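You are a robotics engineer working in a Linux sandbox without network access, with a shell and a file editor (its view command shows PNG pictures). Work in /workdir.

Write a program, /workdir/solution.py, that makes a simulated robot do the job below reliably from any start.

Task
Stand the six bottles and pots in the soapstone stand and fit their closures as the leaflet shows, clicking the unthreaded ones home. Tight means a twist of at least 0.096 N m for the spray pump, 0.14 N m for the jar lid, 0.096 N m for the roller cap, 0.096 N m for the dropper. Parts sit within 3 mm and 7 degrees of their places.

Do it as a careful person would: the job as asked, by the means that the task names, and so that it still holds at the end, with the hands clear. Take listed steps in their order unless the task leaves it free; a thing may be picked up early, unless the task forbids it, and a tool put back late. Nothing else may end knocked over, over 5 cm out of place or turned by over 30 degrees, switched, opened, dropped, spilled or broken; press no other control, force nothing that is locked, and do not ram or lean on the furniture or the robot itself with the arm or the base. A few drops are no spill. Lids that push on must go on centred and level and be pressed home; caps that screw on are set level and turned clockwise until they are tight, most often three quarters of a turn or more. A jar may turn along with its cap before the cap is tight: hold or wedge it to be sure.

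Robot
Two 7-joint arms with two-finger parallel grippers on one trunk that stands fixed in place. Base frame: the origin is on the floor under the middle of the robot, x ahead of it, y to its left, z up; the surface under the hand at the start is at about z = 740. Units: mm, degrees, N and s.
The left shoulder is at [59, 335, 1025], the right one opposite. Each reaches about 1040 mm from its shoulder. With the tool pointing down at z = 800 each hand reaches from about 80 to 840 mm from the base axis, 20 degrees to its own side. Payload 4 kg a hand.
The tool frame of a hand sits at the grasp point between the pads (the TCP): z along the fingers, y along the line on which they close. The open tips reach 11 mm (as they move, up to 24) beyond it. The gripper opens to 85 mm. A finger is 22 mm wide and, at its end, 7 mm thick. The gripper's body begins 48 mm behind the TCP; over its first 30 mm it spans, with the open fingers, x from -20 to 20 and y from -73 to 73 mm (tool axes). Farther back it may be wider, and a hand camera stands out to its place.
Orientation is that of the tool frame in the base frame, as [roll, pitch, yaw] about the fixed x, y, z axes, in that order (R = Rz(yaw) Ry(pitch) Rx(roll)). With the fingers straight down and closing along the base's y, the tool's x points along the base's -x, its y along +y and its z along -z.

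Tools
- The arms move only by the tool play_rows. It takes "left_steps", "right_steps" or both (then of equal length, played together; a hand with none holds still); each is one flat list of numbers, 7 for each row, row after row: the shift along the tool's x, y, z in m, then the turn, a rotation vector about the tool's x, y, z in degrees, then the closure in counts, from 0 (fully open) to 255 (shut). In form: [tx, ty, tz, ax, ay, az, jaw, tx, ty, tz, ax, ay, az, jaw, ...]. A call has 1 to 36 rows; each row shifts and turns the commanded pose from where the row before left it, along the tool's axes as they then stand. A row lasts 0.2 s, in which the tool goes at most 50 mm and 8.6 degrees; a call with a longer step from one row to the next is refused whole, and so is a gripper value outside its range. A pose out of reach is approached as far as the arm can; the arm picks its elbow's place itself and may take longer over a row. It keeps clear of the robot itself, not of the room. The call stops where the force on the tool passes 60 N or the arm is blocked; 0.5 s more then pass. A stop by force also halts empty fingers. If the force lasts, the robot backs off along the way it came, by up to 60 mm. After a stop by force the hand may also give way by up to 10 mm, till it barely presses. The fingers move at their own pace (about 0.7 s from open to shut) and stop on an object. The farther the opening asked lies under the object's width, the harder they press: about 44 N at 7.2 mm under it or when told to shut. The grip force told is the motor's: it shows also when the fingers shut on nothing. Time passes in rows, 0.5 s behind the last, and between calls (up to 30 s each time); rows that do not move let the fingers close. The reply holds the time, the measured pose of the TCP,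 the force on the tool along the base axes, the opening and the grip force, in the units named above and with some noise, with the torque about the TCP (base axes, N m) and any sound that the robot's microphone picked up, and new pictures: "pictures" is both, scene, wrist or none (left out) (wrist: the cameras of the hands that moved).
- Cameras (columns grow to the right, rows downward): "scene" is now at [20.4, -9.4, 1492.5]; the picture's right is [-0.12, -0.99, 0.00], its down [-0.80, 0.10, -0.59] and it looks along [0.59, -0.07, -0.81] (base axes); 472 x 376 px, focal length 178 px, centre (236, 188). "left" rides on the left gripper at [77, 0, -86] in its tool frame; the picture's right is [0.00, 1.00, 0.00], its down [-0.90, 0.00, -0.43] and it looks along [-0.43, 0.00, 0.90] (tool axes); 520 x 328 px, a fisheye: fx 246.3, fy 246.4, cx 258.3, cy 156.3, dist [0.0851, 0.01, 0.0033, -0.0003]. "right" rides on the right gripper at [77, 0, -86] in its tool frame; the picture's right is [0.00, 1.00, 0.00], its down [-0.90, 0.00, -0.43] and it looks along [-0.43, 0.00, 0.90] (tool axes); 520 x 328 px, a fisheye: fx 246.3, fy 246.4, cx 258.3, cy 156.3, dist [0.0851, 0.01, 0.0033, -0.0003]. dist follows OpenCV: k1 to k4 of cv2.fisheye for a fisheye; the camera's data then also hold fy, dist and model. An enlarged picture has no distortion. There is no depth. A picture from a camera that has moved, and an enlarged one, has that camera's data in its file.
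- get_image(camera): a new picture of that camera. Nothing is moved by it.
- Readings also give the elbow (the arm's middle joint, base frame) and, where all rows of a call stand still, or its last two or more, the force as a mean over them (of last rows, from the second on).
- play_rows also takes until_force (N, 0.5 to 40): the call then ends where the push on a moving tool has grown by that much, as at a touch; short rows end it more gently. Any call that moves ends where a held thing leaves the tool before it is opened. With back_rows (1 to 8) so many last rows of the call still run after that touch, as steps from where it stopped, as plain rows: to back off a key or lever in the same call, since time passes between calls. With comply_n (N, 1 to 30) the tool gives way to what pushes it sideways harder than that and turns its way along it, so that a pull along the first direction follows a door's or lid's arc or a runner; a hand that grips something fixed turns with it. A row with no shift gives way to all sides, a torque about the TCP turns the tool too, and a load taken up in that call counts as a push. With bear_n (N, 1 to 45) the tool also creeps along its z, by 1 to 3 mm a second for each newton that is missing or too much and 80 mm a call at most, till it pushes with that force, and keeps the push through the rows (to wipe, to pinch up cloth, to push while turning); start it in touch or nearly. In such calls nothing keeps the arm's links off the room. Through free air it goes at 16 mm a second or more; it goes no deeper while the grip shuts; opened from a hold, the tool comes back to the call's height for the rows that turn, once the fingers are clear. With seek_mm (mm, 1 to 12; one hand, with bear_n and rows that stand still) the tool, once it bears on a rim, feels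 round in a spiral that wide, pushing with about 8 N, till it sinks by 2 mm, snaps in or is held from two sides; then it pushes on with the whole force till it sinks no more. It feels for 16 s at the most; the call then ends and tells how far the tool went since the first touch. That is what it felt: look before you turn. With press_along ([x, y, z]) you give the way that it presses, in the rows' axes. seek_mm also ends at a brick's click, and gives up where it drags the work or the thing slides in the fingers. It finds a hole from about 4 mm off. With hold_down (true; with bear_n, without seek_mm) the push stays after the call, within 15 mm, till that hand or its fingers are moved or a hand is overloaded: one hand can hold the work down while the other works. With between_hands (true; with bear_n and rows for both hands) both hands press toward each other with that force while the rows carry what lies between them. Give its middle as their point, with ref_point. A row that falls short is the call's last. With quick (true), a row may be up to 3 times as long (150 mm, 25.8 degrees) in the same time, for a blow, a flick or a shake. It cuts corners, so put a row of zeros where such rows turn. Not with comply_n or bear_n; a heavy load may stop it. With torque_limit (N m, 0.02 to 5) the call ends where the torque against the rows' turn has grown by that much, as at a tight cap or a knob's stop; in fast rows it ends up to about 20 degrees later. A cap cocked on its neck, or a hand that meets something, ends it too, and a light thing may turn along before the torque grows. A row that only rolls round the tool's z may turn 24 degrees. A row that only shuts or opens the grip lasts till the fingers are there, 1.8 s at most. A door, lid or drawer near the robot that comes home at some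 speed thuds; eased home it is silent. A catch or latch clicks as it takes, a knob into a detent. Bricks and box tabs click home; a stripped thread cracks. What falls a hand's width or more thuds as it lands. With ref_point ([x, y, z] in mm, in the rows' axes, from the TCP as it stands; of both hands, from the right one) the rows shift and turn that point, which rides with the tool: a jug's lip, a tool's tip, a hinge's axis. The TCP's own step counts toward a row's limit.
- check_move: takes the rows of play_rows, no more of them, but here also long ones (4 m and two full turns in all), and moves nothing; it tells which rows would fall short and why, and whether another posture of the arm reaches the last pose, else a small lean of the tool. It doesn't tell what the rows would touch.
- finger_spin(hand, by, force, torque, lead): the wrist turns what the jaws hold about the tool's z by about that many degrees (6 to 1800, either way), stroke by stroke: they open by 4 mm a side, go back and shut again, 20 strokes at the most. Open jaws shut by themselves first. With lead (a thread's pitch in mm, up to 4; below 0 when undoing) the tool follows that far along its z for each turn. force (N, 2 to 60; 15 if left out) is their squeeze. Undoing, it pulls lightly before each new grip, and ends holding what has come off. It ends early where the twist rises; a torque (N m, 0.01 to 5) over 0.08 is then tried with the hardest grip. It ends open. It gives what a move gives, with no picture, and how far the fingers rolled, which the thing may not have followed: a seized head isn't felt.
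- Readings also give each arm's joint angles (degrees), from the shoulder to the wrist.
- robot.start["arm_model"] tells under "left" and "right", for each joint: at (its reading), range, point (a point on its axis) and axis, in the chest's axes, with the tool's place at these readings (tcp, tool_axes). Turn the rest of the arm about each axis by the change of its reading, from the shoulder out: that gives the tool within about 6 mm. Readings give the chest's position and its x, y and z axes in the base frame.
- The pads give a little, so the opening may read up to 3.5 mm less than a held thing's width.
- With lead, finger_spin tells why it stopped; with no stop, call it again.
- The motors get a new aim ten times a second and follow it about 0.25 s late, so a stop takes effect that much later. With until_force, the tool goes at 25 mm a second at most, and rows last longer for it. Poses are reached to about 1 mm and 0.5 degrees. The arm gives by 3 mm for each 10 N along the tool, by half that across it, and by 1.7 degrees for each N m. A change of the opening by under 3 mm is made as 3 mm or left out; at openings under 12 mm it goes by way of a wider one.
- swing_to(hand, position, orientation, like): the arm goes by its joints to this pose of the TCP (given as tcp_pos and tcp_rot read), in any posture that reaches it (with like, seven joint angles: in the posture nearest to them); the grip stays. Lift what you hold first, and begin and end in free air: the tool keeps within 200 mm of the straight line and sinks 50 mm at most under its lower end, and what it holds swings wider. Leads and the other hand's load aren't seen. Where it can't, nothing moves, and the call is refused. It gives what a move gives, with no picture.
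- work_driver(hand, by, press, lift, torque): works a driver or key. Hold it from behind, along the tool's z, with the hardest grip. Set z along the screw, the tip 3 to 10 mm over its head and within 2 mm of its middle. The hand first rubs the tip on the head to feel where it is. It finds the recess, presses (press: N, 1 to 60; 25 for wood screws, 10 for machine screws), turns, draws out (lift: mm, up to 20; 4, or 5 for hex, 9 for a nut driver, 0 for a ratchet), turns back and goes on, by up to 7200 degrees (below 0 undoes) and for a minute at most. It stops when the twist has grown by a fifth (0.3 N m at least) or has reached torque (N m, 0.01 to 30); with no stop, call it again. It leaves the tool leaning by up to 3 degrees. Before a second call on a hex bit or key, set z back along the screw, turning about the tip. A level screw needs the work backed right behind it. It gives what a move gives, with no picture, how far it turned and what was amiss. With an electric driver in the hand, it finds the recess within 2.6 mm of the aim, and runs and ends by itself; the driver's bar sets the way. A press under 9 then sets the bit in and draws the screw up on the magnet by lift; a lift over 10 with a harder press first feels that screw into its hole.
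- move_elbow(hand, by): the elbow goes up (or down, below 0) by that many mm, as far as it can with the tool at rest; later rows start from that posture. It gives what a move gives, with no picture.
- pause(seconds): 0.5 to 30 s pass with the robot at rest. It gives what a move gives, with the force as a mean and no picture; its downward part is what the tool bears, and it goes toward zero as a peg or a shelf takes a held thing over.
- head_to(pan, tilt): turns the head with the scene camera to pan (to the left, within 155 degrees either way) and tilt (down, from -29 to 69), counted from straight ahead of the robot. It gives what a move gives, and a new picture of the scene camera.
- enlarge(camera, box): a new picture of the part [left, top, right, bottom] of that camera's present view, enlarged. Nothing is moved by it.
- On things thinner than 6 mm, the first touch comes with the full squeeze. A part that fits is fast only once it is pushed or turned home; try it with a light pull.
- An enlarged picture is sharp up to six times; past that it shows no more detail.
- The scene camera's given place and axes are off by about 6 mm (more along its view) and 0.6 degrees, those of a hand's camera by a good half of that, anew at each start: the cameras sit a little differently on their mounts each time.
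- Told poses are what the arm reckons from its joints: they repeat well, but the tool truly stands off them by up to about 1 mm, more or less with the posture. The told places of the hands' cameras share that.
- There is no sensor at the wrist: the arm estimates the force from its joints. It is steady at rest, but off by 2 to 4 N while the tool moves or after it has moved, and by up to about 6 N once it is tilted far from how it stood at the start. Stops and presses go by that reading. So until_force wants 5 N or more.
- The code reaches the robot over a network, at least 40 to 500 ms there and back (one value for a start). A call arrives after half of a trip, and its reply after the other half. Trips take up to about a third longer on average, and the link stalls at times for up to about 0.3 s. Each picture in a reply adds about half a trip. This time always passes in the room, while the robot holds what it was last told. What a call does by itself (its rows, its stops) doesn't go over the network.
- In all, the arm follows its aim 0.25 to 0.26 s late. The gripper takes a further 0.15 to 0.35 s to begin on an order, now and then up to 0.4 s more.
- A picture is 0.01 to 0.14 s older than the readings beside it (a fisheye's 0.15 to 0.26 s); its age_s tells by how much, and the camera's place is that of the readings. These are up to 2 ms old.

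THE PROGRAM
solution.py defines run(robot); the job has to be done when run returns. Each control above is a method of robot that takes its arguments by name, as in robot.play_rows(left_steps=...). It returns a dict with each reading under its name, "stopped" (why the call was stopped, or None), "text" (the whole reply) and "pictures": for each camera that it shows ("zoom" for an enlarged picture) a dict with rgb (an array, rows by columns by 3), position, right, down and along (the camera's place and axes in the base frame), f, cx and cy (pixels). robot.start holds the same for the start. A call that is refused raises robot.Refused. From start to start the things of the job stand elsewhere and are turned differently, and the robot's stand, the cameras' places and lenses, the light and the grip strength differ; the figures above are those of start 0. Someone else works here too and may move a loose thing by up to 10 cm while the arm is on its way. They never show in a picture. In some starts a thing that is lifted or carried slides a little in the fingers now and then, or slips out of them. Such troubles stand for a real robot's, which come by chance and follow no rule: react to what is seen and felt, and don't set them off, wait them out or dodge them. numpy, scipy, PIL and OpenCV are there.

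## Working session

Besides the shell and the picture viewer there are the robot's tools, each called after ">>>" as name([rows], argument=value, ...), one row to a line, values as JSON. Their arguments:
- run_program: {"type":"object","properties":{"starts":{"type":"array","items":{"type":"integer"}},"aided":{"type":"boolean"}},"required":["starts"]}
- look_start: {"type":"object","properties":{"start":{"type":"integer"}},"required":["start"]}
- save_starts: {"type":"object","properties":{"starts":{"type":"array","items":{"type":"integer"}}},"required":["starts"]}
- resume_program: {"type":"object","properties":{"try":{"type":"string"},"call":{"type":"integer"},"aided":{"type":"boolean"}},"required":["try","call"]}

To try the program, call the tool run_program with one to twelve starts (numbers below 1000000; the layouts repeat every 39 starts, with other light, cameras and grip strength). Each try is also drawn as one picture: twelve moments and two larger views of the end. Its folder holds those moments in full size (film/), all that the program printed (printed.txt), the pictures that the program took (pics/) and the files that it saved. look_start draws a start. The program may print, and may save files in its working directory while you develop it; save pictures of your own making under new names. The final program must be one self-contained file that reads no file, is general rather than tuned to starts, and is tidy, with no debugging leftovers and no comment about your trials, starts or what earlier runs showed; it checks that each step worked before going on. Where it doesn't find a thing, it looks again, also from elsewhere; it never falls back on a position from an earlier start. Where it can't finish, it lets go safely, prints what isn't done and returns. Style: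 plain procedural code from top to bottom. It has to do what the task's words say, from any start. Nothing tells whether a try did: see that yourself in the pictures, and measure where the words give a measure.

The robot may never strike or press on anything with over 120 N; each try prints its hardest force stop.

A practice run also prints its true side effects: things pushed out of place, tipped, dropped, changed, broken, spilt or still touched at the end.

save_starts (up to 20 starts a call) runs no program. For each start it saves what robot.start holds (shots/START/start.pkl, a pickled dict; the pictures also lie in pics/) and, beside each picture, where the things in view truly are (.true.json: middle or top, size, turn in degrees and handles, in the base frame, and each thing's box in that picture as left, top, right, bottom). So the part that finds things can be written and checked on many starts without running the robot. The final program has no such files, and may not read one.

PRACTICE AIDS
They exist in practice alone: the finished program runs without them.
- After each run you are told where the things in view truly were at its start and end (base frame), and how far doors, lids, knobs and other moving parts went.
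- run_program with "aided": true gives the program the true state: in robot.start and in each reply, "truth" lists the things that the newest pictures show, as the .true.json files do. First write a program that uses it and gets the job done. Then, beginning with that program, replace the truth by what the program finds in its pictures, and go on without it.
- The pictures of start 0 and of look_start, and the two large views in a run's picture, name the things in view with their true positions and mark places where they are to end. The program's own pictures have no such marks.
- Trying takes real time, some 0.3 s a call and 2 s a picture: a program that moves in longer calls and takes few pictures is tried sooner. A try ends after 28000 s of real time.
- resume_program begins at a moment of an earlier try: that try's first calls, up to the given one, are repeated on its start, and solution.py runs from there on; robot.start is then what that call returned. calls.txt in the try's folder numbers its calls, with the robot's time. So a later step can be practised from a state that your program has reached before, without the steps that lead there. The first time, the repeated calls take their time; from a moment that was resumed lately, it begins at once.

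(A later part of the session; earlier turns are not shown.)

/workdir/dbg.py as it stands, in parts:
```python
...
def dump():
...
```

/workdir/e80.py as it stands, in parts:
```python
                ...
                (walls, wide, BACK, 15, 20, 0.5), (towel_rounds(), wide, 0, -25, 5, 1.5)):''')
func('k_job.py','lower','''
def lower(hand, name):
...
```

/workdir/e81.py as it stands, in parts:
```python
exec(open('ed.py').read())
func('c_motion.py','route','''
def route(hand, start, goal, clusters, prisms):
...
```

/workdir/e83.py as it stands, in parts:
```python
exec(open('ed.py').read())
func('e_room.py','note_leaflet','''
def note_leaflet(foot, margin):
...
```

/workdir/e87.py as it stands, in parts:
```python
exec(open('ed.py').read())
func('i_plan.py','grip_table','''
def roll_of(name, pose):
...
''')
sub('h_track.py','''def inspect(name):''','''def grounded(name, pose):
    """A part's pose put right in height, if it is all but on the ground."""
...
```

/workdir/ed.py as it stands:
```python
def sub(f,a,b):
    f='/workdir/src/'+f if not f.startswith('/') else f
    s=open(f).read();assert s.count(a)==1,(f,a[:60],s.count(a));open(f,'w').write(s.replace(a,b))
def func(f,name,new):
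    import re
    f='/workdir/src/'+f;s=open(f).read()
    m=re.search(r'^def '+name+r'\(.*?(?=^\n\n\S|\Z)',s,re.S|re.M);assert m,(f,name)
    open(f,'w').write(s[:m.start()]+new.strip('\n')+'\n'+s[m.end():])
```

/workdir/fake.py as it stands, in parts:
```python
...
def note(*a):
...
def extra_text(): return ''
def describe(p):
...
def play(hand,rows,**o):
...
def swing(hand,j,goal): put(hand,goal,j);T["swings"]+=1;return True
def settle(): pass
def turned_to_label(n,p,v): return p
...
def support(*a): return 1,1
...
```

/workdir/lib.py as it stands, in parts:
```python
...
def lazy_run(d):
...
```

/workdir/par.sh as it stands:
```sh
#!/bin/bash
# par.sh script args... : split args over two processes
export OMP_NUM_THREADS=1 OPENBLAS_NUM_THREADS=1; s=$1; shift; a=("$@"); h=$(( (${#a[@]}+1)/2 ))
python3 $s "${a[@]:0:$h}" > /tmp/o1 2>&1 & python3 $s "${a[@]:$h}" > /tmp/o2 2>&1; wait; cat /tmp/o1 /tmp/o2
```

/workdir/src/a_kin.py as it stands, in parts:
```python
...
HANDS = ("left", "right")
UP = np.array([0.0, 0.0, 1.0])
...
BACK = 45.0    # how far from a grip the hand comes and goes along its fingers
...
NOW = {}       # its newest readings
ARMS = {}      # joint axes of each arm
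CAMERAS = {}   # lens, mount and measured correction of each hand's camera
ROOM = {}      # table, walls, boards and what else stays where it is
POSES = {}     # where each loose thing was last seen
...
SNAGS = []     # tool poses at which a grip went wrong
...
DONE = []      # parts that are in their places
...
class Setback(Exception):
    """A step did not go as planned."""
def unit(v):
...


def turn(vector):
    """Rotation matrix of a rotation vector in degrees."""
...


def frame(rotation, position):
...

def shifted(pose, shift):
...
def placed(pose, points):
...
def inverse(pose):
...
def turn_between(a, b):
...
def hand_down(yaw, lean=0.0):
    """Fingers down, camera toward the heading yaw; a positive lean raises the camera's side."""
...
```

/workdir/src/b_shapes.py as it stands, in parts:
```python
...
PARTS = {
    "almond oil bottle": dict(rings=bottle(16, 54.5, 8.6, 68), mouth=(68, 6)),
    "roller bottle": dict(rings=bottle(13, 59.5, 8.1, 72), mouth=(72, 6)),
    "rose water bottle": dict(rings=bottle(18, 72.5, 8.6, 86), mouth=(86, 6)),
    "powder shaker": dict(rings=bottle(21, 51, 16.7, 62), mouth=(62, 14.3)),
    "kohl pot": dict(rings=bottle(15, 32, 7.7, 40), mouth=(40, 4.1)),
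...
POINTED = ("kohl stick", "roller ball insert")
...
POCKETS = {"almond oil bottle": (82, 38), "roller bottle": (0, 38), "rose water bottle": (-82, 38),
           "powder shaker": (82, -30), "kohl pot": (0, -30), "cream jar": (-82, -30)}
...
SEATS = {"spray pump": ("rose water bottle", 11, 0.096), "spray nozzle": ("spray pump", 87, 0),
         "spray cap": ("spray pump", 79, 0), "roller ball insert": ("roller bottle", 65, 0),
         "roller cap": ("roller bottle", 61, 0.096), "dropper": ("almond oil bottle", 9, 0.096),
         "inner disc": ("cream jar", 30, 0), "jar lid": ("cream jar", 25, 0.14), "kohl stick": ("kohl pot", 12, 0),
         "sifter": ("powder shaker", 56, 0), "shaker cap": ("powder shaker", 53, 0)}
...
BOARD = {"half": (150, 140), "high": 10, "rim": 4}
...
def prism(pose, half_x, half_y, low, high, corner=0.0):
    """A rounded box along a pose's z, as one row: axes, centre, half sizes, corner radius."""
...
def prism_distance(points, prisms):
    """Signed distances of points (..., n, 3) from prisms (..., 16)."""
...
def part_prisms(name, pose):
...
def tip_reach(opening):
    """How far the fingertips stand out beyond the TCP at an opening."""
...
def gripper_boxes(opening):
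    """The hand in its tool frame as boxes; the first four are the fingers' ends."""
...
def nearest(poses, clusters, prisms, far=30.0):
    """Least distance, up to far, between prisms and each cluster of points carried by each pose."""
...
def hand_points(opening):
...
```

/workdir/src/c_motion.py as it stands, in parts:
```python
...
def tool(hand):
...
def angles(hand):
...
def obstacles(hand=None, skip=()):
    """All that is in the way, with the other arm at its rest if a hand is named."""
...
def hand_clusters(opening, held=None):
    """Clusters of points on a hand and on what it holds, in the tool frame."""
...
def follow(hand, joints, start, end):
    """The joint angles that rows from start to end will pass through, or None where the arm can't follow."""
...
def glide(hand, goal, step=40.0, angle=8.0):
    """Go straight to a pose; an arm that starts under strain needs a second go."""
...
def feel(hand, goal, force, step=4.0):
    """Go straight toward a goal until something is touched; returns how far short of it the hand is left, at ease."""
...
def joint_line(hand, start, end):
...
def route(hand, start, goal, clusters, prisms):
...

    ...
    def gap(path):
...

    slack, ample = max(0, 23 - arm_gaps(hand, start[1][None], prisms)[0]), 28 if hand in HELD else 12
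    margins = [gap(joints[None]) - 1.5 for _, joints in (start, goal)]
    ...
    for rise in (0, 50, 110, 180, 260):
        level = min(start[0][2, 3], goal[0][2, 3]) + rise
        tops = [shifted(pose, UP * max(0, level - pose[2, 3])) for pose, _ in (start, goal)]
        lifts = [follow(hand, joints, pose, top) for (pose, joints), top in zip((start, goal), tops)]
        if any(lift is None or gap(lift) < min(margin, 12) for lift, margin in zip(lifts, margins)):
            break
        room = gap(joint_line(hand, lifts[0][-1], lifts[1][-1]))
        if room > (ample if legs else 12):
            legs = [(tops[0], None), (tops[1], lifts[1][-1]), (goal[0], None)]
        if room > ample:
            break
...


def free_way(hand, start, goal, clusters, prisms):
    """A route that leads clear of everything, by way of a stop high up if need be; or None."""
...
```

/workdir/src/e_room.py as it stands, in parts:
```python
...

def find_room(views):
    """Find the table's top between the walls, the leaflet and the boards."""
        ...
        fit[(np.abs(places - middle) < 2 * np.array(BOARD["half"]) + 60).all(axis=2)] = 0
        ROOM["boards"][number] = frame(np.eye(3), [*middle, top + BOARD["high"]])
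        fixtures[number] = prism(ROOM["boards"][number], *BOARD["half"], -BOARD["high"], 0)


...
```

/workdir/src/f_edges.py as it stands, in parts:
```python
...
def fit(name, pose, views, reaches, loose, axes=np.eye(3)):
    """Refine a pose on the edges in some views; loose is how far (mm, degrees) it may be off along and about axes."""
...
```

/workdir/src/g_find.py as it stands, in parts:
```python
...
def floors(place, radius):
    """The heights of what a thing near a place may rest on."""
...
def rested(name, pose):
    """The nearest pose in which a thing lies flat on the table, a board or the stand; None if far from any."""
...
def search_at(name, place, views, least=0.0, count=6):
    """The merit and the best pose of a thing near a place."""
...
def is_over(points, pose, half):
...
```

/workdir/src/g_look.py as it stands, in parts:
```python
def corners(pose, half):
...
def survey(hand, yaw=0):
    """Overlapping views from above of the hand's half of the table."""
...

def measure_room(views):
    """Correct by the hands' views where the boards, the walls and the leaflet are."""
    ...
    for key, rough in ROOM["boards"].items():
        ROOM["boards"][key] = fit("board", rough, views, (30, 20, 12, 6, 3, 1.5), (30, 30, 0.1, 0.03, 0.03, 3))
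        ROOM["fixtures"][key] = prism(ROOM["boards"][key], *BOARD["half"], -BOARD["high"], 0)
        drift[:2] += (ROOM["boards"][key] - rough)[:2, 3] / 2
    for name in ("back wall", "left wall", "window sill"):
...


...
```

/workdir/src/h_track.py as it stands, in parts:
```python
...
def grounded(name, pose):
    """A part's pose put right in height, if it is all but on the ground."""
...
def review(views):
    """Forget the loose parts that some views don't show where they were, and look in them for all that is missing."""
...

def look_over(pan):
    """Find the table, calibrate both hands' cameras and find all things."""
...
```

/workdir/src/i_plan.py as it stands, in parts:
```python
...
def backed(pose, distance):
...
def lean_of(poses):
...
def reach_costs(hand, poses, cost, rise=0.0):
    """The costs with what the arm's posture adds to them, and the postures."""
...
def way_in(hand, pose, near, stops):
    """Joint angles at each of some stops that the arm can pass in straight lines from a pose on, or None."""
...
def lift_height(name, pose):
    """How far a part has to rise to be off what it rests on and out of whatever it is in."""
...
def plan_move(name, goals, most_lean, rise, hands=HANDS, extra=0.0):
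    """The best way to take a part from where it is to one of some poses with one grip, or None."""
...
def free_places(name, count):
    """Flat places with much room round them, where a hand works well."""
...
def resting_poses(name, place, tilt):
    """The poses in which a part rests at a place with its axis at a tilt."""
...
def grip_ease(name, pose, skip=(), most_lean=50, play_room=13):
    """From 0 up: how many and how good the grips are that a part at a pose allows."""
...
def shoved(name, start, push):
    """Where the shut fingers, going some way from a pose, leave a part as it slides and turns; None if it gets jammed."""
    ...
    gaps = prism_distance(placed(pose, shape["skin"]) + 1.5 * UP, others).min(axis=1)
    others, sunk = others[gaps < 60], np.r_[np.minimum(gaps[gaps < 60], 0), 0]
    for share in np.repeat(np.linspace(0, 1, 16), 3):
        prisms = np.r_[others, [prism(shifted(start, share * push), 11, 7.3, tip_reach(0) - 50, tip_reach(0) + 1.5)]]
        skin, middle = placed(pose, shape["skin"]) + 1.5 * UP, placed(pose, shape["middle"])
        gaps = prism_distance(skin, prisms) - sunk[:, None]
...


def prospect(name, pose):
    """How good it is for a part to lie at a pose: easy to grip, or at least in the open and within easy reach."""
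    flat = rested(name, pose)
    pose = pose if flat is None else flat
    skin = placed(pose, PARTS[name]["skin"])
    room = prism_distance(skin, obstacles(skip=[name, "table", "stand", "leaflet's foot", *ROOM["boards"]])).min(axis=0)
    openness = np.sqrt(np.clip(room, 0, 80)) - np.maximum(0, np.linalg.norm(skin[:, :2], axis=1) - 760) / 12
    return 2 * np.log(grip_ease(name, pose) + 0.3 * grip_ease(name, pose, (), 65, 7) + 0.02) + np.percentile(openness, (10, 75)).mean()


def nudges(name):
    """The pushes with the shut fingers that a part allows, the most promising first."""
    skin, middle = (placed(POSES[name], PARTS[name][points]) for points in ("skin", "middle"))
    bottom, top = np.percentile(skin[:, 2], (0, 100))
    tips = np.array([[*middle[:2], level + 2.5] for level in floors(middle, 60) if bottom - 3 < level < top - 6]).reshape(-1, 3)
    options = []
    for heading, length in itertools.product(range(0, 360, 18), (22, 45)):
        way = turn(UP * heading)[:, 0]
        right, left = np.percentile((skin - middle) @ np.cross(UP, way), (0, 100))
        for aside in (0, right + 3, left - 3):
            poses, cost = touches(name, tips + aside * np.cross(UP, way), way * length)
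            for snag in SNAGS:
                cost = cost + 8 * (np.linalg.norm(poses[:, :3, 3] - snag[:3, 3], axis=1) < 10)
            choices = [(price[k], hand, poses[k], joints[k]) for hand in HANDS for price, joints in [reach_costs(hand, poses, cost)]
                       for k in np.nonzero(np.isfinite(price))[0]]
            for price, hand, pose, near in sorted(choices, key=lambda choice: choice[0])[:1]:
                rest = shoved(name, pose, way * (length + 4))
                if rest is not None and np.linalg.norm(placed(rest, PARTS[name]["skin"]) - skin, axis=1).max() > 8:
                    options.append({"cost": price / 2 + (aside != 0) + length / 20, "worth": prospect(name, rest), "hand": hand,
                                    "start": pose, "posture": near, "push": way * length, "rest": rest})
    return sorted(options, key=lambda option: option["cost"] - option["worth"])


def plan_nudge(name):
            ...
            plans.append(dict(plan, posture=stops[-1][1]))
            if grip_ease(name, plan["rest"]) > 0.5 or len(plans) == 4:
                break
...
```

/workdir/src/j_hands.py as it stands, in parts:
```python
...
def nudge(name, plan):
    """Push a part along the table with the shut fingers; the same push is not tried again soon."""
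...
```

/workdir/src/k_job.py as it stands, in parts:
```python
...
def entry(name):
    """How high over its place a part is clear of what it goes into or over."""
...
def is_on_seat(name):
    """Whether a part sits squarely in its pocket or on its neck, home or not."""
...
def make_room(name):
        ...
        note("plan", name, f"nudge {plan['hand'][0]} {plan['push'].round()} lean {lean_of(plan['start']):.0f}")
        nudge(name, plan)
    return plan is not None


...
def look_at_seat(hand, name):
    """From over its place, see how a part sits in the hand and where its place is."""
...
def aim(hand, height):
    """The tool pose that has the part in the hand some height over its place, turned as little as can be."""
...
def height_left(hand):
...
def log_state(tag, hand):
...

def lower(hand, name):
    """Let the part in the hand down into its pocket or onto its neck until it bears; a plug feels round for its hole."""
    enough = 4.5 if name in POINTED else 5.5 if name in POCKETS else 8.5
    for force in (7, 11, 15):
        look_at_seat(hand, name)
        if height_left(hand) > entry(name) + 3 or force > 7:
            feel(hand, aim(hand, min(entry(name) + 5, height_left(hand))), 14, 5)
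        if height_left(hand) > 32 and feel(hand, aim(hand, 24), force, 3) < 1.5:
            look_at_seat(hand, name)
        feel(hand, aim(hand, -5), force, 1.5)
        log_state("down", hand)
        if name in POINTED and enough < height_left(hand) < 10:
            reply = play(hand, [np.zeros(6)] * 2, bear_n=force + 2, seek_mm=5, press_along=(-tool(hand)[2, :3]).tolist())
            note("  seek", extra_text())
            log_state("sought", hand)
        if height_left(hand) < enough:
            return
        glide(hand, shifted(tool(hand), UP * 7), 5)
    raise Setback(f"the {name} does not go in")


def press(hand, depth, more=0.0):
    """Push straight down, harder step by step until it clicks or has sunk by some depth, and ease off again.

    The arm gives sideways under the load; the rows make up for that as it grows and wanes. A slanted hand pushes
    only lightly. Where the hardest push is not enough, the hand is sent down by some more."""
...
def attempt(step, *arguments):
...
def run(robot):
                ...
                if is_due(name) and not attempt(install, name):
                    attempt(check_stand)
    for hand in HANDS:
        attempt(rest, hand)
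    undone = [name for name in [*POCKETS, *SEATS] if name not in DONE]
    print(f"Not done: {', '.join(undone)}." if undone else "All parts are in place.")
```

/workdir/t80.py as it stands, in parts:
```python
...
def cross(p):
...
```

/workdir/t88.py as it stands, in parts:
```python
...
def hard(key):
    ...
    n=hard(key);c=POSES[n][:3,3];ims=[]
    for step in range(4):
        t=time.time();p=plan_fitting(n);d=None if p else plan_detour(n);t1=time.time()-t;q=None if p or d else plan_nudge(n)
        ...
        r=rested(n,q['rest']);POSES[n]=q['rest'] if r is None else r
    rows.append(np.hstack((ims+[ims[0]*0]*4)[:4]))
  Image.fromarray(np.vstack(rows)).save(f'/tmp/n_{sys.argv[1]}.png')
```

```bash
cd /workdir && cat > e88.py <<'E'
exec(open('ed.py').read())
func('i_plan.py','touches','''
def touches(name, tips, way):
    """Tool poses in which the shut fingers, coming along a direction toward some points, are about to touch a part."""
    fingers, own = hand_points(0), np.array(part_prisms(name, POSES[name]))
    leans = [np.eye(3)] + [turn(lean * turn(UP * side)[:, 0]) for lean in (18, 33, 47) for side in range(0, 360, 30)]
    heading, ends = np.degrees(np.arctan2(way[1], way[0])), corners(frame(np.eye(3), UP * tip_reach(0)), (11, 7.3))
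    rotations = [lean @ hand_down(heading + yaw) for lean in leans for yaw in range(0, 360, 90)]
    poses = np.array([frame(rotation, tip - 80 * way - rotation[:, 2] * tip_reach(0) * [1, 1, 0] - UP * (ends @ rotation[2]).min())
                      for rotation in rotations for tip in tips]).reshape(-1, 4, 4)
    for _ in range(8 * bool(len(poses))):
        gaps = nearest(poses, fingers[:6], own)
        poses[:, :3, 3] += way * (gaps.min(axis=1, keepdims=True) - 3)
    return poses[(gaps[:, :4].min(axis=1) < 4) & (nearest(poses, fingers[6:], own, 5).min(axis=1) > 4)] if len(poses) else poses


def push_costs(name, poses, push):
    """What it costs for the shut fingers to come to each pose and go on by a push."""
    fingers, others, own = hand_points(0), obstacles(skip=[name]), np.array(part_prisms(name, POSES[name]))
    cost = lean_of(poses) / 12 + (placed(poses[:, :3], UP * tip_reach(0))[..., 2] if False else 0)
    cost = lean_of(poses) / 12 + (poses[:, 2, 3] + poses[:, 2, 2] * tip_reach(0) - ROOM["top"]) / 5
    for snag in SNAGS:
        cost += 8 * (np.linalg.norm(poses[:, :3, 3] - snag[:3, 3], axis=1) < 10)
    steps = [(frame(np.eye(3), share * (push + 4 * unit(push))), 0, others) for share in (0, 1, 0.5, 0.25, 0.75)]
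    for shift, back, prisms in steps + [(np.eye(4), back, np.r_[others, own]) for back in (20, BACK)]:
        todo = np.nonzero(np.isfinite(cost))[0]
        if len(todo):
            gaps = nearest(shift @ backed(poses[todo], back), fingers, prisms, 8)
            cost[todo] += np.where(gaps.min(axis=1) < 1.5, np.inf, (8 - gaps[:, 4:].min(axis=1)) / 16)
    return cost
'''.replace('''    cost = lean_of(poses) / 12 + (placed(poses[:, :3], UP * tip_reach(0))[..., 2] if False else 0)\n''',''))
sub('i_plan.py','''        prisms = np.r_[others, [prism(shifted(start, share * push), 11, 7.3, tip_reach(0) - 50, tip_reach(0) + 1.5)]]
''','''        prisms = np.r_[others, [prism(shifted(start, share * push + 1.5 * UP) @ box[0], *box[1:]) for box in gripper_boxes(0)[:4]]]
''')
sub('i_plan.py','np.r_[np.minimum(gaps[gaps < 60], 0), 0]','np.r_[np.minimum(gaps[gaps < 60], 0), 0, 0, 0, 0]')
func('i_plan.py','nudges','''
def nudges(name):
    """The pushes with the shut fingers that a part allows, the most promising first."""
    skin, middle = (placed(POSES[name], PARTS[name][points]) for points in ("skin", "middle"))
    bottom, top = np.percentile(skin[:, 2], (0, 100))
    tips = np.array([[*middle[:2], level + 2.5] for level in floors(middle, 60) if bottom - 3 < level < top - 6]).reshape(-1, 3)
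    options = []
    for way in [turn(UP * heading)[:, 0] for heading in range(0, 360, 18)]:
        right, left = np.percentile((skin - middle) @ np.cross(UP, way), (0, 100))
        for aside in (0, right + 3, left - 3):
            poses = touches(name, tips + aside * np.cross(UP, way), way)
            for length in (20, 45) if len(poses) else ():
                cost = push_costs(name, poses, way * length)
                choices = [(price[k], hand, poses[k], joints[k]) for hand in HANDS
                           for price, joints in [reach_costs(hand, poses, cost)] for k in np.nonzero(np.isfinite(price))[0]]
                for price, hand, pose, near in sorted(choices, key=lambda choice: choice[0])[:1]:
                    rest = shoved(name, pose, way * (length + 4))
                    if rest is not None and np.linalg.norm(placed(rest, PARTS[name]["skin"]) - skin, axis=1).max() > 8:
                        options.append({"cost": price / 2 + (aside != 0) + length / 20, "worth": prospect(name, rest), "hand": hand,
                                        "start": pose, "posture": near, "push": way * length, "rest": rest})
    return sorted(options, key=lambda option: option["cost"] - option["worth"])
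''')
E
python3 e88.py; timeout 575 ./par.sh t88.py r77a p63 r77c r43 | cut -c1-200 | sed 's/np.float64//g'
```

```text
r77a None None ('left', array([43., 14.,  0.]), 18, (-13.6), (-0.9)) 1 35
r77a None None None 53 53
p63 None None ('left', array([-14.,  43.,   0.]), 18, (-3.1), (15.3)) 1 40
p63 l c16 w26 pl13 0>90 z82 None None 1 1
r77c None None ('left', array([20.,  0.,  0.]), 33, (-4.9), (-2.3)) 74 98
r77c None None ('left', array([20.,  0.,  0.]), 33, (-2.3), (-2.6)) 56 81
r77c None None ('left', array([36., 26.,  0.]), 33, (-2.6), (-3.7)) 98 122
r77c None l c7 w36 pl13 42>42 z38 None 12 12
r43 None None ('left', array([26., 36.,  0.]), 18, (-8.3), (7.0)) 0 35
r43 None l c4 w36 pl13 15>15 z28 None 6 6
```

```bash
cd /workdir && cat > t93.py <<'E'
from PIL import Image
import numpy as np,os
ims=[np.array(Image.open(f'/tmp/n_{k}.png')) for k in ('r77a','r77c') if os.path.exists(f'/tmp/n_{k}.png')]
Image.fromarray(np.vstack(ims)).save('pics/a.png')
E
python3 t93.py; grep -n "^def " src/i_plan.py | cut -d: -f2 | tr '\n' ' '
```

```text
def roll_of(name, pose) def grip_table(name, roll) def spun(pose, count) def backed(pose, distance) def lean_of(poses) def room_costs(poses, sizes, skip, most_lean, play_room) def reach_costs(hand, poses, cost, rise=0.0) def way_in(hand, pose, near, stops) def checked(name, plan, pick_near, put_near, rise) def lift_height(name, pose) def plan_move(name, goals, most_lean, rise, hands=HANDS, extra=0.0) def free_places(name, count) def resting_poses(name, place, tilt) def raising_costs(poses) def parkings(name, lying) def grip_ease(name, pose, skip=(), most_lean=50, play_room=13) def touches(name, tips, way) def push_costs(name, poses, push) def shoved(name, start, push) def prospect(name, pose) def nudges(name) def plan_nudge(name) 
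```

View /workdir/pics/a.png

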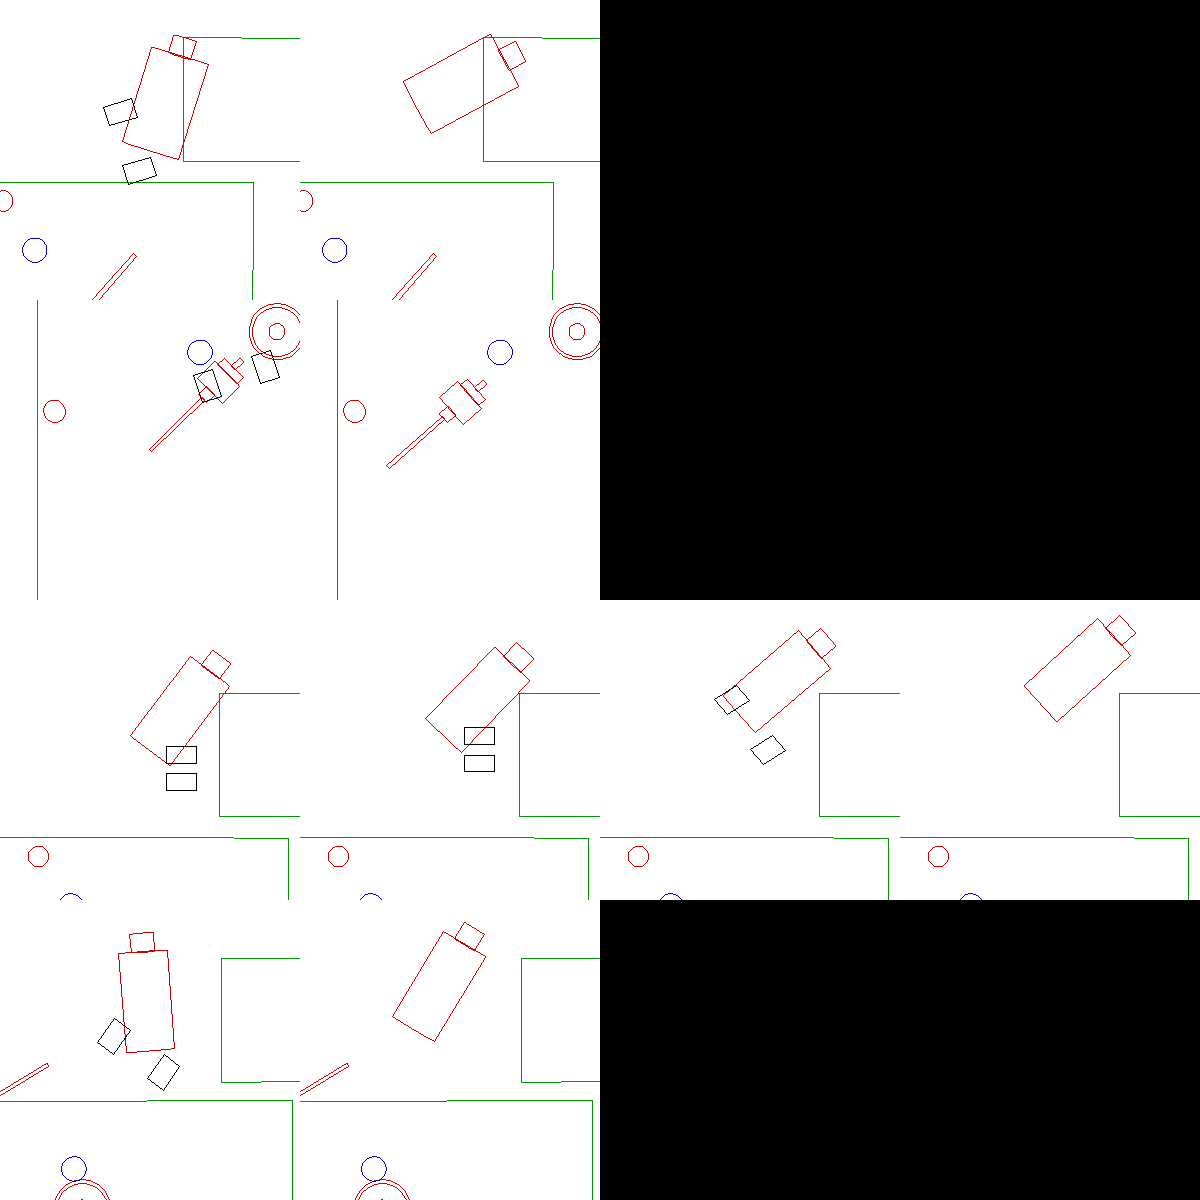

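```bash
cd /workdir && cat > e89.py <<'E'
exec(open('ed.py').read())
func('i_plan.py','prospect','''
def prospect(name, pose):
    """How good it is for a part to lie at a pose: easy to grip and lift, or at least in the open and within easy reach."""
    flat = rested(name, pose)
    pose = pose if flat is None else flat
    skin, others = placed(pose, PARTS[name]["skin"]), obstacles(skip=[name, "table", "stand", "leaflet's foot", *ROOM["boards"]])
    rooms = np.array([prism_distance(skin + rise * UP, others).min(axis=0) for rise in range(0, 300, 40)])
    ease = grip_ease(name, pose) + 0.3 * grip_ease(name, pose, (), 65, 7) if rooms[1:].min() > 3 else 0
    openness = np.sqrt(np.clip(rooms.min(axis=0), 0, 80)) - np.maximum(0, np.linalg.norm(skin[:, :2], axis=1) - 760) / 25
    return 2 * np.log(ease + 0.02) + np.percentile(openness, (10, 75)).mean()
''')
sub('i_plan.py','if grip_ease(name, plan["rest"]) > 0.5 or len(plans) == 4:','if plan["worth"] > 3 or len(plans) == 4:')
E
python3 e89.py; sed -i 's/range(4):/range(5):/; s/\[ims\[0\]\*0\]\*4)\[:4\]/[ims[0]*0]*5)[:5]/' t88.py; timeout 575 ./par.sh t88.py r77a r77c | cut -c1-200 | sed 's/np.float64//g'
```

```text
r77a None None ('left', array([20.,  0.,  0.]), 18, (-10.9), (-11.1)) 1 29
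r77a None None None 0 1
r77c None None ('left', array([36., 26.,  0.]), 47, (-10.0), (3.1)) 71 87
r77c None None ('left', array([ -0., -20.,   0.]), 33, (3.1), (-1.0)) 96 196
r77c None l c9 w36 pl13 28>28 z4 None 7 7
```

```bash
cd /workdir && cat > t93.py <<'E'
exec(open('t88.py').read().split("if sys.argv[0]=='t88.py'")[0])
name=n=hard('r77a')
skin, middle = (placed(POSES[name], PARTS[name][points]) for points in ("skin", "middle"))
tips=np.array([[*middle[:2],z+2.5] for z in (750,745,740)]);print(skin[:,2].min())
for heading in range(0,130,18):
    way = turn(UP * heading)[:, 0];right, left = np.percentile((skin - middle) @ np.cross(UP, way), (0, 100));out=[]
    for aside in (0, right + 3, left - 3):
        poses = touches(name, tips + aside * np.cross(UP, way), way)
        if not len(poses): out.append(0);continue
        cost=push_costs(name,poses,way*45);c=reach_costs('left',poses,cost)[0]
        r=None if not np.isfinite(c).any() else shoved(name,poses[c.argmin()],way*49)
        out.append((len(poses),int(np.isfinite(cost).sum()),int(np.isfinite(c).sum()),None if r is None else (r[:2,3].round().tolist(),r[:2,2].round(1).tolist(),round(prospect(n,r)))))
    print(heading,out)
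for o in nudges(n): print(o['push'].round(),round(o['cost'],1),round(o['worth'],1),o['rest'][:2,3].round())
E
python3 t93.py
```

```text
743.1301698053112
0 [(258, 7, 4, None), (264, 0, 0, None), (242, 23, 7, None)]
18 [(276, 0, 0, None), (230, 0, 0, None), (246, 24, 8, ([867.0, 197.0], [0.5, -0.9], -11))]
36 [(258, 0, 0, None), (244, 0, 0, None), (262, 15, 11, ([856.0, 187.0], [0.7, -0.7], -11))]
54 [(234, 0, 0, None), (260, 0, 0, None), (276, 13, 13, ([846.0, 180.0], [0.9, -0.5], -11))]
72 [(218, 0, 0, None), (278, 0, 0, None), (250, 0, 0, None)]
90 [(236, 0, 0, None), (274, 0, 0, None), (248, 0, 0, None)]
108 [(262, 0, 0, None), (284, 0, 0, None), (234, 0, 0, None)]
126 [(274, 0, 0, None), (288, 2, 0, None), (236, 0, 0, None)]
[20.  0.  0.] 4.0 -11.1 [852. 173.]
[19. -6.  0.] 4.0 -11.5 [850. 169.]
[16. 12.  0.] 5.0 -10.8 [840. 180.]
[19.  6.  0.] 4.6 -11.3 [845. 175.]
[ 16. -12.   0.] 4.5 -11.5 [850. 174.]
[19. -6.  0.] 4.3 -11.6 [850. 170.]
[20.  0.  0.] 4.5 -11.5 [849. 171.]
[43. 14.  0.] 6.1 -10.9 [867. 197.]
[36. 26.  0.] 6.4 -11.0 [856. 187.]
[26. 36.  0.] 6.6 -10.9 [846. 180.]
[45.  0.  0.] 5.9 -11.9 [869. 174.]
[ 43. -14.   0.] 5.6 -12.3 [875. 160.]
[ 43. -14.   0.] 6.0 -11.9 [877. 177.]
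```

```bash
cd /workdir && cat > t93.py <<'E'
exec(open('t88.py').read().split("if sys.argv[0]=='t88.py'")[0])
import collections
for key in sys.argv[1:]:
  name=n=hard(key[:4])
  if key=='r77x':pass
  if key=='r77ab':
    V=lazy_run('026_start77')['views'];POSES[n]=fit(n,frame(turn(UP*-20)@POSES[n][:3,:3],[852.3,199,761.2]),V[290:294],(8,5,3,2,1.2),(3,3,2,15,15,15))
    POSES[n]=grounded(n,search_at(n,placed(POSES[n],PARTS[n]['middle']),V[290:294],count=8)[1])
    import copy;S['r77d']=(n,copy.deepcopy(dict(ROOM=ROOM,POSES=POSES,CAMERAS=CAMERAS,ARMS=ARMS,DONE=DONE,NOW=NOW)));pickle.dump(S,open('hard.pkl','wb'))
  print(key,POSES[n][:3].round(2).tolist(),grip_ease(n,POSES[n]),grip_ease(n,POSES[n],(),65,7),prospect(n,POSES[n]))
  C=collections.Counter();_ck=checked
  def checked(name, plan, pick_near, put_near, rise):
    hand, pick, put = plan["hand"], plan["start"] @ plan["grip"], plan["goal"] @ plan["grip"]
    picking = way_in(hand, pick, pick_near, [shifted(pick, UP * lift_height(name, plan["start"])), pick, backed(pick, BACK)])
    putting = picking and way_in(hand, put, put_near, [backed(put, BACK), put, shifted(put, rise * UP)])
    a=putting and free_way(hand, (tool(hand), angles(hand)), picking[-1], hand_clusters(plan["size"] + plan["play"]), obstacles(hand))
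    b=a and free_way(hand, picking[0], putting[-1], hand_clusters(plan["size"], (name, inverse(plan["grip"]))), obstacles(hand, [name]))
    if not C and putting:
        cl=hand_clusters(plan["size"], (name, inverse(plan["grip"])))
        print(describe(plan),[ (r,(g:=nearest(shifted(pick,UP*r)[None],cl,obstacles(hand,[name]))[0]).min().round(),g.argmin()) for r in range(25,300,40)])
    C[(bool(picking),bool(putting),bool(a),bool(b))]+=1
    return _ck(name, plan, pick_near, put_near, rise) if b else None
  pl=free_places(n,1)[0];g=resting_poses(n,pl,90);p=plan_move(n,g,60,25);print(p and describe(p),C)
E
python3 t93.py r77ab r77b r77c| sed 's/np.float64//g; s/np.int64//g'
```

```text
r77ab [[0.0, 0.59, 0.81, 851.18], [-0.0, 0.81, -0.59, 195.44], [-1.0, 0.0, 0.0, 758.0]] 1.4846617791830277 2.838398416000832 -10.309194384572823
l c7 w36 pl13 28>28 z13 [(25, (12.0), (2)), (65, (7.0), (22)), (105, (2.0), (22)), (145, (-1.0), (22)), (185, (-5.0), (22)), (225, (-8.0), (23)), (265, (-6.0), (23))]
None Counter({(True, True, True, False): 20})
r77b [[-0.1, 0.69, 0.72, 868.85], [-0.12, 0.71, -0.69, 201.02], [-0.99, -0.15, 0.01, 759.92]] 1.6085162549275678 1.9038053757389561 -10.553302060115925
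l c8 w36 pl13 43>42 z38 [(25, (9.0), (6)), (65, (3.0), (2)), (105, (2.0), (2)), (145, (2.0), (2)), (185, (-0.0), (22)), (225, (-4.0), (22)), (265, (-8.0), (23))]
None Counter({(True, True, True, False): 20})
r77c [[0.0, 0.61, 0.8, 876.4], [-0.0, 0.8, -0.61, 198.5], [-1.0, -0.0, 0.0, 758.7]] 2.2080410517168483 2.46870059101301 -10.023954964272436
l c6 w36 pl13 28>28 z4 [(25, (15.0), (6)), (65, (19.0), (17)), (105, (18.0), (22)), (145, (13.0), (22)), (185, (8.0), (22)), (225, (4.0), (22)), (265, (-0.0), (22))]
None Counter({(True, True, True, False): 18})
```

```bash
cd /workdir && cat > e90.py <<'E'
exec(open('ed.py').read())
func('i_plan.py','prospect','''
def prospect(name, pose):
    """How good it is for a part to lie at a pose: easy to grip, or at least in the open and within easy reach."""
    flat = rested(name, pose)
    pose = pose if flat is None else flat
    skin, others = placed(pose, PARTS[name]["skin"]), obstacles(skip=[name, "table", "stand", "leaflet's foot", *ROOM["boards"]])
    room = np.min([prism_distance(skin + rise * UP, others).min(axis=0) for rise in range(0, 200, 40)], axis=0)
    openness = np.sqrt(np.clip(room, 0, 80)) - np.maximum(0, np.linalg.norm(skin[:, :2], axis=1) - 760) / 25
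    return 2 * np.log(grip_ease(name, pose) + 0.3 * grip_ease(name, pose, (), 65, 7) + 0.02) + np.percentile(openness, (10, 75)).mean()
''')
sub('c_motion.py','''    slack, ample = max(0, 23''','''    def climb(pose, joints, height, margin):
        for slant in ([0, 0, 1], [0, 0.6, 1], [0, -0.6, 1], [-0.6, 0, 1], [-0.5, 0.5, 1], [-0.5, -0.5, 1]):
            top = shifted(pose, np.multiply(slant, max(0, height - pose[2, 3])))
            path = follow(hand, joints, pose, top)
            if path is not None and gap(path) >= min(margin, 12) - 2 * (slant[:2] != [0, 0] and margin > 6):
                return top, path[-1]
        return None

    slack, ample = max(0, 23''')
sub('c_motion.py','''        level = min(start[0][2, 3], goal[0][2, 3]) + rise
        tops = [shifted(pose, UP * max(0, level - pose[2, 3])) for pose, _ in (start, goal)]
        lifts = [follow(hand, joints, pose, top) for (pose, joints), top in zip((start, goal), tops)]
        if any(lift is None or gap(lift) < min(margin, 12) for lift, margin in zip(lifts, margins)):
            break
        room = gap(joint_line(hand, lifts[0][-1], lifts[1][-1]))
        if room > (ample if legs else 12):
            legs = [(tops[0], None), (tops[1], lifts[1][-1]), (goal[0], None)]
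''','''        tops = [climb(*end, min(start[0][2, 3], goal[0][2, 3]) + rise, margin) for end, margin in zip((start, goal), margins)]
        if not all(tops):
            break
        room = gap(joint_line(hand, tops[0][1], tops[1][1]))
        if room > (ample if legs else 12):
            legs = [(tops[0][0], None), tops[1], (goal[0], None)]
''')
sub('c_motion.py',' - 2 * (slant[:2] != [0, 0] and margin > 6):',':')
E
python3 e90.py; timeout 575 ./par.sh t88.py r77a r77b r77d r77c | cut -c1-200 | sed 's/np.float64//g'
```

```text
r77a None None ('left', array([43., 14.,  0.]), 18, (-10.1), (2.5)) 1 38
r77a None l c5 w43 pl13 28>28 z13 None 7 7
r77b None l c9 w36 pl13 43>42 z38 None 8 8
r77d None l c8 w36 pl13 28>28 z13 None 7 7
r77c None l c7 w36 pl13 28>28 z4 None 6 6
```

```bash
cd /workdir && cat > e91.py <<'E'
exec(open('ed.py').read())
func('k_job.py','lower','''
def lower(hand, name):
    """Let the part in the hand down into its pocket or onto its neck until it bears; a plug feels round for its hole.

    A threaded closure that is on its neck at all is left there, since it might take the bottle along if lifted."""
    enough = 4.5 if name in POINTED else 5.5 if name in POCKETS else 8.5
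    threaded = name in SEATS and SEATS[name][2] > 0
    for force in (7, 11, 15):
        look_at_seat(hand, name)
        if height_left(hand) > entry(name) + 3 or force > 7:
            feel(hand, aim(hand, min(entry(name) + 5, height_left(hand))), 14, 5)
        if height_left(hand) > 32 and feel(hand, aim(hand, 24), force, 3) < 1.5:
            look_at_seat(hand, name)
        feel(hand, aim(hand, -5), force, 1.5)
        log_state("down", hand)
        if enough < height_left(hand) < (22 if threaded else 10 if name in POINTED else 0):
            seek = {} if threaded else {"seek_mm": 5}
            play(hand, [np.zeros(6)] * 2, bear_n=force + 2, press_along=(-tool(hand)[2, :3]).tolist(), **seek)
            note("  seek", extra_text())
            log_state("sought", hand)
        if height_left(hand) < (12 if threaded and force == 15 else enough):
            return
        glide(hand, shifted(tool(hand), UP * 7), 5)
    raise Setback(f"the {name} does not go in")
''')
sub('e_room.py','''def find_room(views):''','''def note_board(key, pose):
    ROOM["boards"][key] = pose
    ROOM["fixtures"][key] = prism(pose, *BOARD["half"], -BOARD["high"], 0)


def find_room(views):''')
sub('e_room.py','''        ROOM["boards"][number] = frame(np.eye(3), [*middle, top + BOARD["high"]])
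        fixtures[number] = prism(ROOM["boards"][number], *BOARD["half"], -BOARD["high"], 0)
''','''        note_board(number, frame(np.eye(3), [*middle, top + BOARD["high"]]))
''')
sub('g_look.py','''        ROOM["boards"][key] = fit("board", rough, views, (30, 20, 12, 6, 3, 1.5), (30, 30, 0.1, 0.03, 0.03, 3))
        ROOM["fixtures"][key] = prism(ROOM["boards"][key], *BOARD["half"], -BOARD["high"], 0)
''','''        note_board(key, seen_board(rough, views))
''')
sub('g_look.py','''def measure_room(views):''','''def seen_board(rough, views):
    return fit("board", rough, views, (30, 20, 12, 6, 3, 1.5), (30, 30, 0.1, 0.03, 0.03, 3))


def measure_room(views):''')
sub('h_track.py','''def look_over(pan):''','''def check_table(place):
    """Look over the half of the table round a place: its board may have slid, with all that is on it."""
    key, was = min(ROOM["boards"].items(), key=lambda entry: abs(entry[1][1, 3] - place[1]))
    views = survey("left" if was[1, 3] > ROOM["boards"][1 - key][1, 3] else "right")
    pose = seen_board(was, views)
    note("board", support("board", pose, views), support("board", was, views), pose[:3, 3] - was[:3, 3], turn_between(was, pose))
    moved = np.linalg.norm(corners(pose, BOARD["half"]) - corners(was, BOARD["half"]), axis=1).max()
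    if moved > 2.5 and support("board", pose, views)[0] > support("board", was, views)[0]:
        POSES.update({name: pose @ inverse(was) @ POSES[name] for name in POSES
                      if name in PARTS and is_over(placed(POSES[name], PARTS[name]["middle"]), was, BOARD["half"])})
        note_board(key, pose)
    review(views)


def look_over(pan):''')
sub('k_job.py','''        nudge(name, plan)
    return plan is not None''','''        nudge(name, plan)
        check_table(plan["start"][:3, 3])
    return plan is not None''')
sub('k_job.py','''                    attempt(check_stand)
''','''                    attempt(check_stand)
                    if name in POSES and not is_on_seat(name):
                        attempt(check_table, POSES[name][:3, 3])
''')
E
python3 e91.py; grep -n -A4 "^def is_over" src/g_find.py; grep -n "def check_table\|def survey" fake.py; echo 'def check_table(p): pass' >> /tmp/add; sed -i 's/^def settle(): pass/def settle(): pass\ndef check_table(p): pass/' fake.py; for s in 68 59 61 74; do W=140 ./sh.sh 026_start$s | grep -B7 -A1 "SETBACK.*\(not go in\|left the tool\)" | grep -vE "arrive|PRINT|seat |last look" | cut -c1-130; echo; done | head -90
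```

```text
229:def is_over(points, pose, half):
230-    return (np.abs(placed(inverse(pose), points)[..., :2]) < half).all(axis=-1)
231-
232-
233-def search_standing(name, views):
253 356s v112 inspect almond oil bottle 0.63 <[743.8 -525.1 749.8] t0.0> (0.62 0.63)
256 362s v113 label almond oil bottle [0. nan 0.02 0.01]
256 362s v113 plan almond oil bottle r c2.2 w32 pl13 pick10 put10 tipz17 None
264 375s v114 grip almond oil bottle 32.00 32.00 21.80 (-0.40 0.50 -0.50)
267 378s v115 hold almond oil bottle 0.44 0.44 [0.09 -0.17 -0.13] [-0.01 0.15 -0.03] 32.00
269 382s v115 SETBACK almond oil bottle the right hand did not get there: stopped (right hand): the held thing left the tool; the 
--
614 954s v202 down [-0.79 -0.31 10.39] [0.2 2.3 -1.1] 41.30 False
617 956s v203 hold cream jar 0.60 0.60 [-0.59 -0.59 -0.49] [-0.16 -0.31 -0.01] 41.30
619 961s v203 down [-0.37 -0.42 10.13] [-2.2 1.2 -0.3] 41.30 False
622 963s v204 hold cream jar 0.44 0.44 [-0.41 -0.56 -0.23] [-0.04 -0.14 -0.03] 41.30
624 968s v204 down [-1. 0.12 8.96] [-2.1 1.5 2.4] 41.30 False
625 969s v204 SETBACK cream jar the cream jar does not go in
--
815 1367s v243 inspect spray nozzle 0.80 <[608. 292.9 758.2] t90.0> (0.80 0.80)
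815 1367s v243 plan spray nozzle l c9.5 w15 pl13 pick15 put55 tipz9
821 1384s v244 grip spray nozzle 15.00 14.70 45.60 (-0.60 0.00 1.10)
824 1386s v245 hold spray nozzle 0.29 0.29 [0.18 0.2 0.18] [-0. -0.04 -0. ] 14.70
829 1398s v245 heard: thud
829 1398s v245 SETBACK spray nozzle the left hand did not get there: stopped (left hand): the held thing left the tool; the comman

266 456s v90 inspect rose water bottle 0.70 <[690.7 328.8 750.4] t0.2> (0.69 0.70)
266 456s v90 label rose water bottle [0. 0. 0. 0.48]
266 456s v90 plan rose water bottle l c1.4 w36 pl13 pick0 put0 tipz30 None
274 471s v91 grip rose water bottle 36.00 36.00 19.80 (0.60 -1.80 0.10)
277 473s v92 hold rose water bottle 0.41 0.41 [-0.2 0.46 0.15] [0.28 0.12 -0.02] 36.00
279 478s v92 SETBACK rose water bottle the left hand did not get there: stopped (left hand): the held thing left the tool; the com
--
434 752s v128 inspect powder shaker 0.79 <[596.1 -267.5 749.1] t0.2> (0.79 0.79)
434 752s v128 label powder shaker [0.78 nan 0. 0. ]
434 752s v128 plan powder shaker r c1.3 w42 pl13 pick10 put10 tipz21 None
442 767s v129 grip powder shaker 42.00 42.00 19.20 (0.20 0.40 -0.20)
445 769s v130 hold powder shaker 0.61 0.61 [0.21 0.08 -0.27] [0.04 -0.55 0.01] 42.00
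446 771s v130 SETBACK powder shaker the right hand did not get there: stopped in row 2 (right hand): the held thing left the tool;
--
568 957s v159 inspect kohl pot 0.49 <[765.3 -319.9 748.9] t0.0> (0.49 0.49)
574 971s v161 label kohl pot [0.89 0.06 0.05 nan]
574 971s v161 plan kohl pot r c3.3 w30 pl13 pick0 put0 tipz16 None
580 982s v162 grip kohl pot 30.00 30.00 19.70 (0.30 0.20 0.10)
583 985s v163 hold kohl pot 0.39 0.39 [-0.08 -0.11 -0.4 ] [-0.02 0.34 0.01] 30.00
584 987s v163 SETBACK kohl pot the right hand did not get there: stopped in row 2 (right hand): the held thing left the tool; the 
--
1054 1866s v261 seek left_mean force: [-3.91, 0.83, -0.78] / right_mean force: [-0.44, 1.92, 5.9] / / the right tool went since th
1054 1866s v261 sought [5.45 -1.8 5.98] [-1.6 3.4 6. ] 13.90 False
1058 1869s v262 hold roller ball insert 0.32 0.32 [0.13 -0.07 0.03] [0.01 0.03 -0.01] 13.90
1061 1874s v262 down [0.29 -0.47 5.53] [0.2 3.2 -1.4] 13.90 False
1062 1892s v262 seek left_mean force: [-3.86, 0.8, -0.75] / right_mean force: [-0.49, 1.91, 6.01] / / the right tool went since th
1062 1892s v262 sought [-3.24 -3.89 5.82] [3. 1. 6.2] 13.90 False
1064 1894s v262 SETBACK roller ball insert the roller ball insert does not go in

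802 1429s v207 seek left_mean force: [0.38, -1.54, -0.01] / right_mean force: [0.43, -0.21, 7.26] / / the right tool went since th
802 1429s v207 sought [-4.96 -2.23 6.07] [2.9 -0.3 7.5] 14.00 False
806 1432s v208 hold roller ball insert 0.27 0.27 [0.42 -0.09 0.27] [0. 0.02 -0. ] 14.00
808 1437s v208 down [1.36 0.19 4.79] [-0.6 0.5 1.2] 14.00 False
809 1454s v208 seek left_mean force: [-0.44, -1.15, -0.03] / right_mean force: [-0.1, -0.73, 7.54] / / the right tool went since t
809 1454s v208 sought [3.78 -4.01 5.03] [-0.2 1.8 6.7] 14.00 False
811 1456s v208 SETBACK roller ball insert the roller ball insert does not go in

1364 2938s v300 inspect sifter 0.77 <[527.6 -428. 750. ] t0.1> (0.77 0.77)
1364 2938s v300 plan sifter r c5.0 w34 pl13 pick0 put0 tipz6 None
1370 2951s v301 grip sifter 34.00 33.20 17.10 (1.40 -4.70 1.20)
1373 2954s v302 hold sifter 0.58 0.58 [-0.13 0.08 0.14] [-0.01 0.03 0. ] 33.20
1375 2959s v302 heard: thud
1375 2959s v302 SETBACK sifter the right hand did not get there: stopped (right hand): the held thing left the tool; the commanded
```

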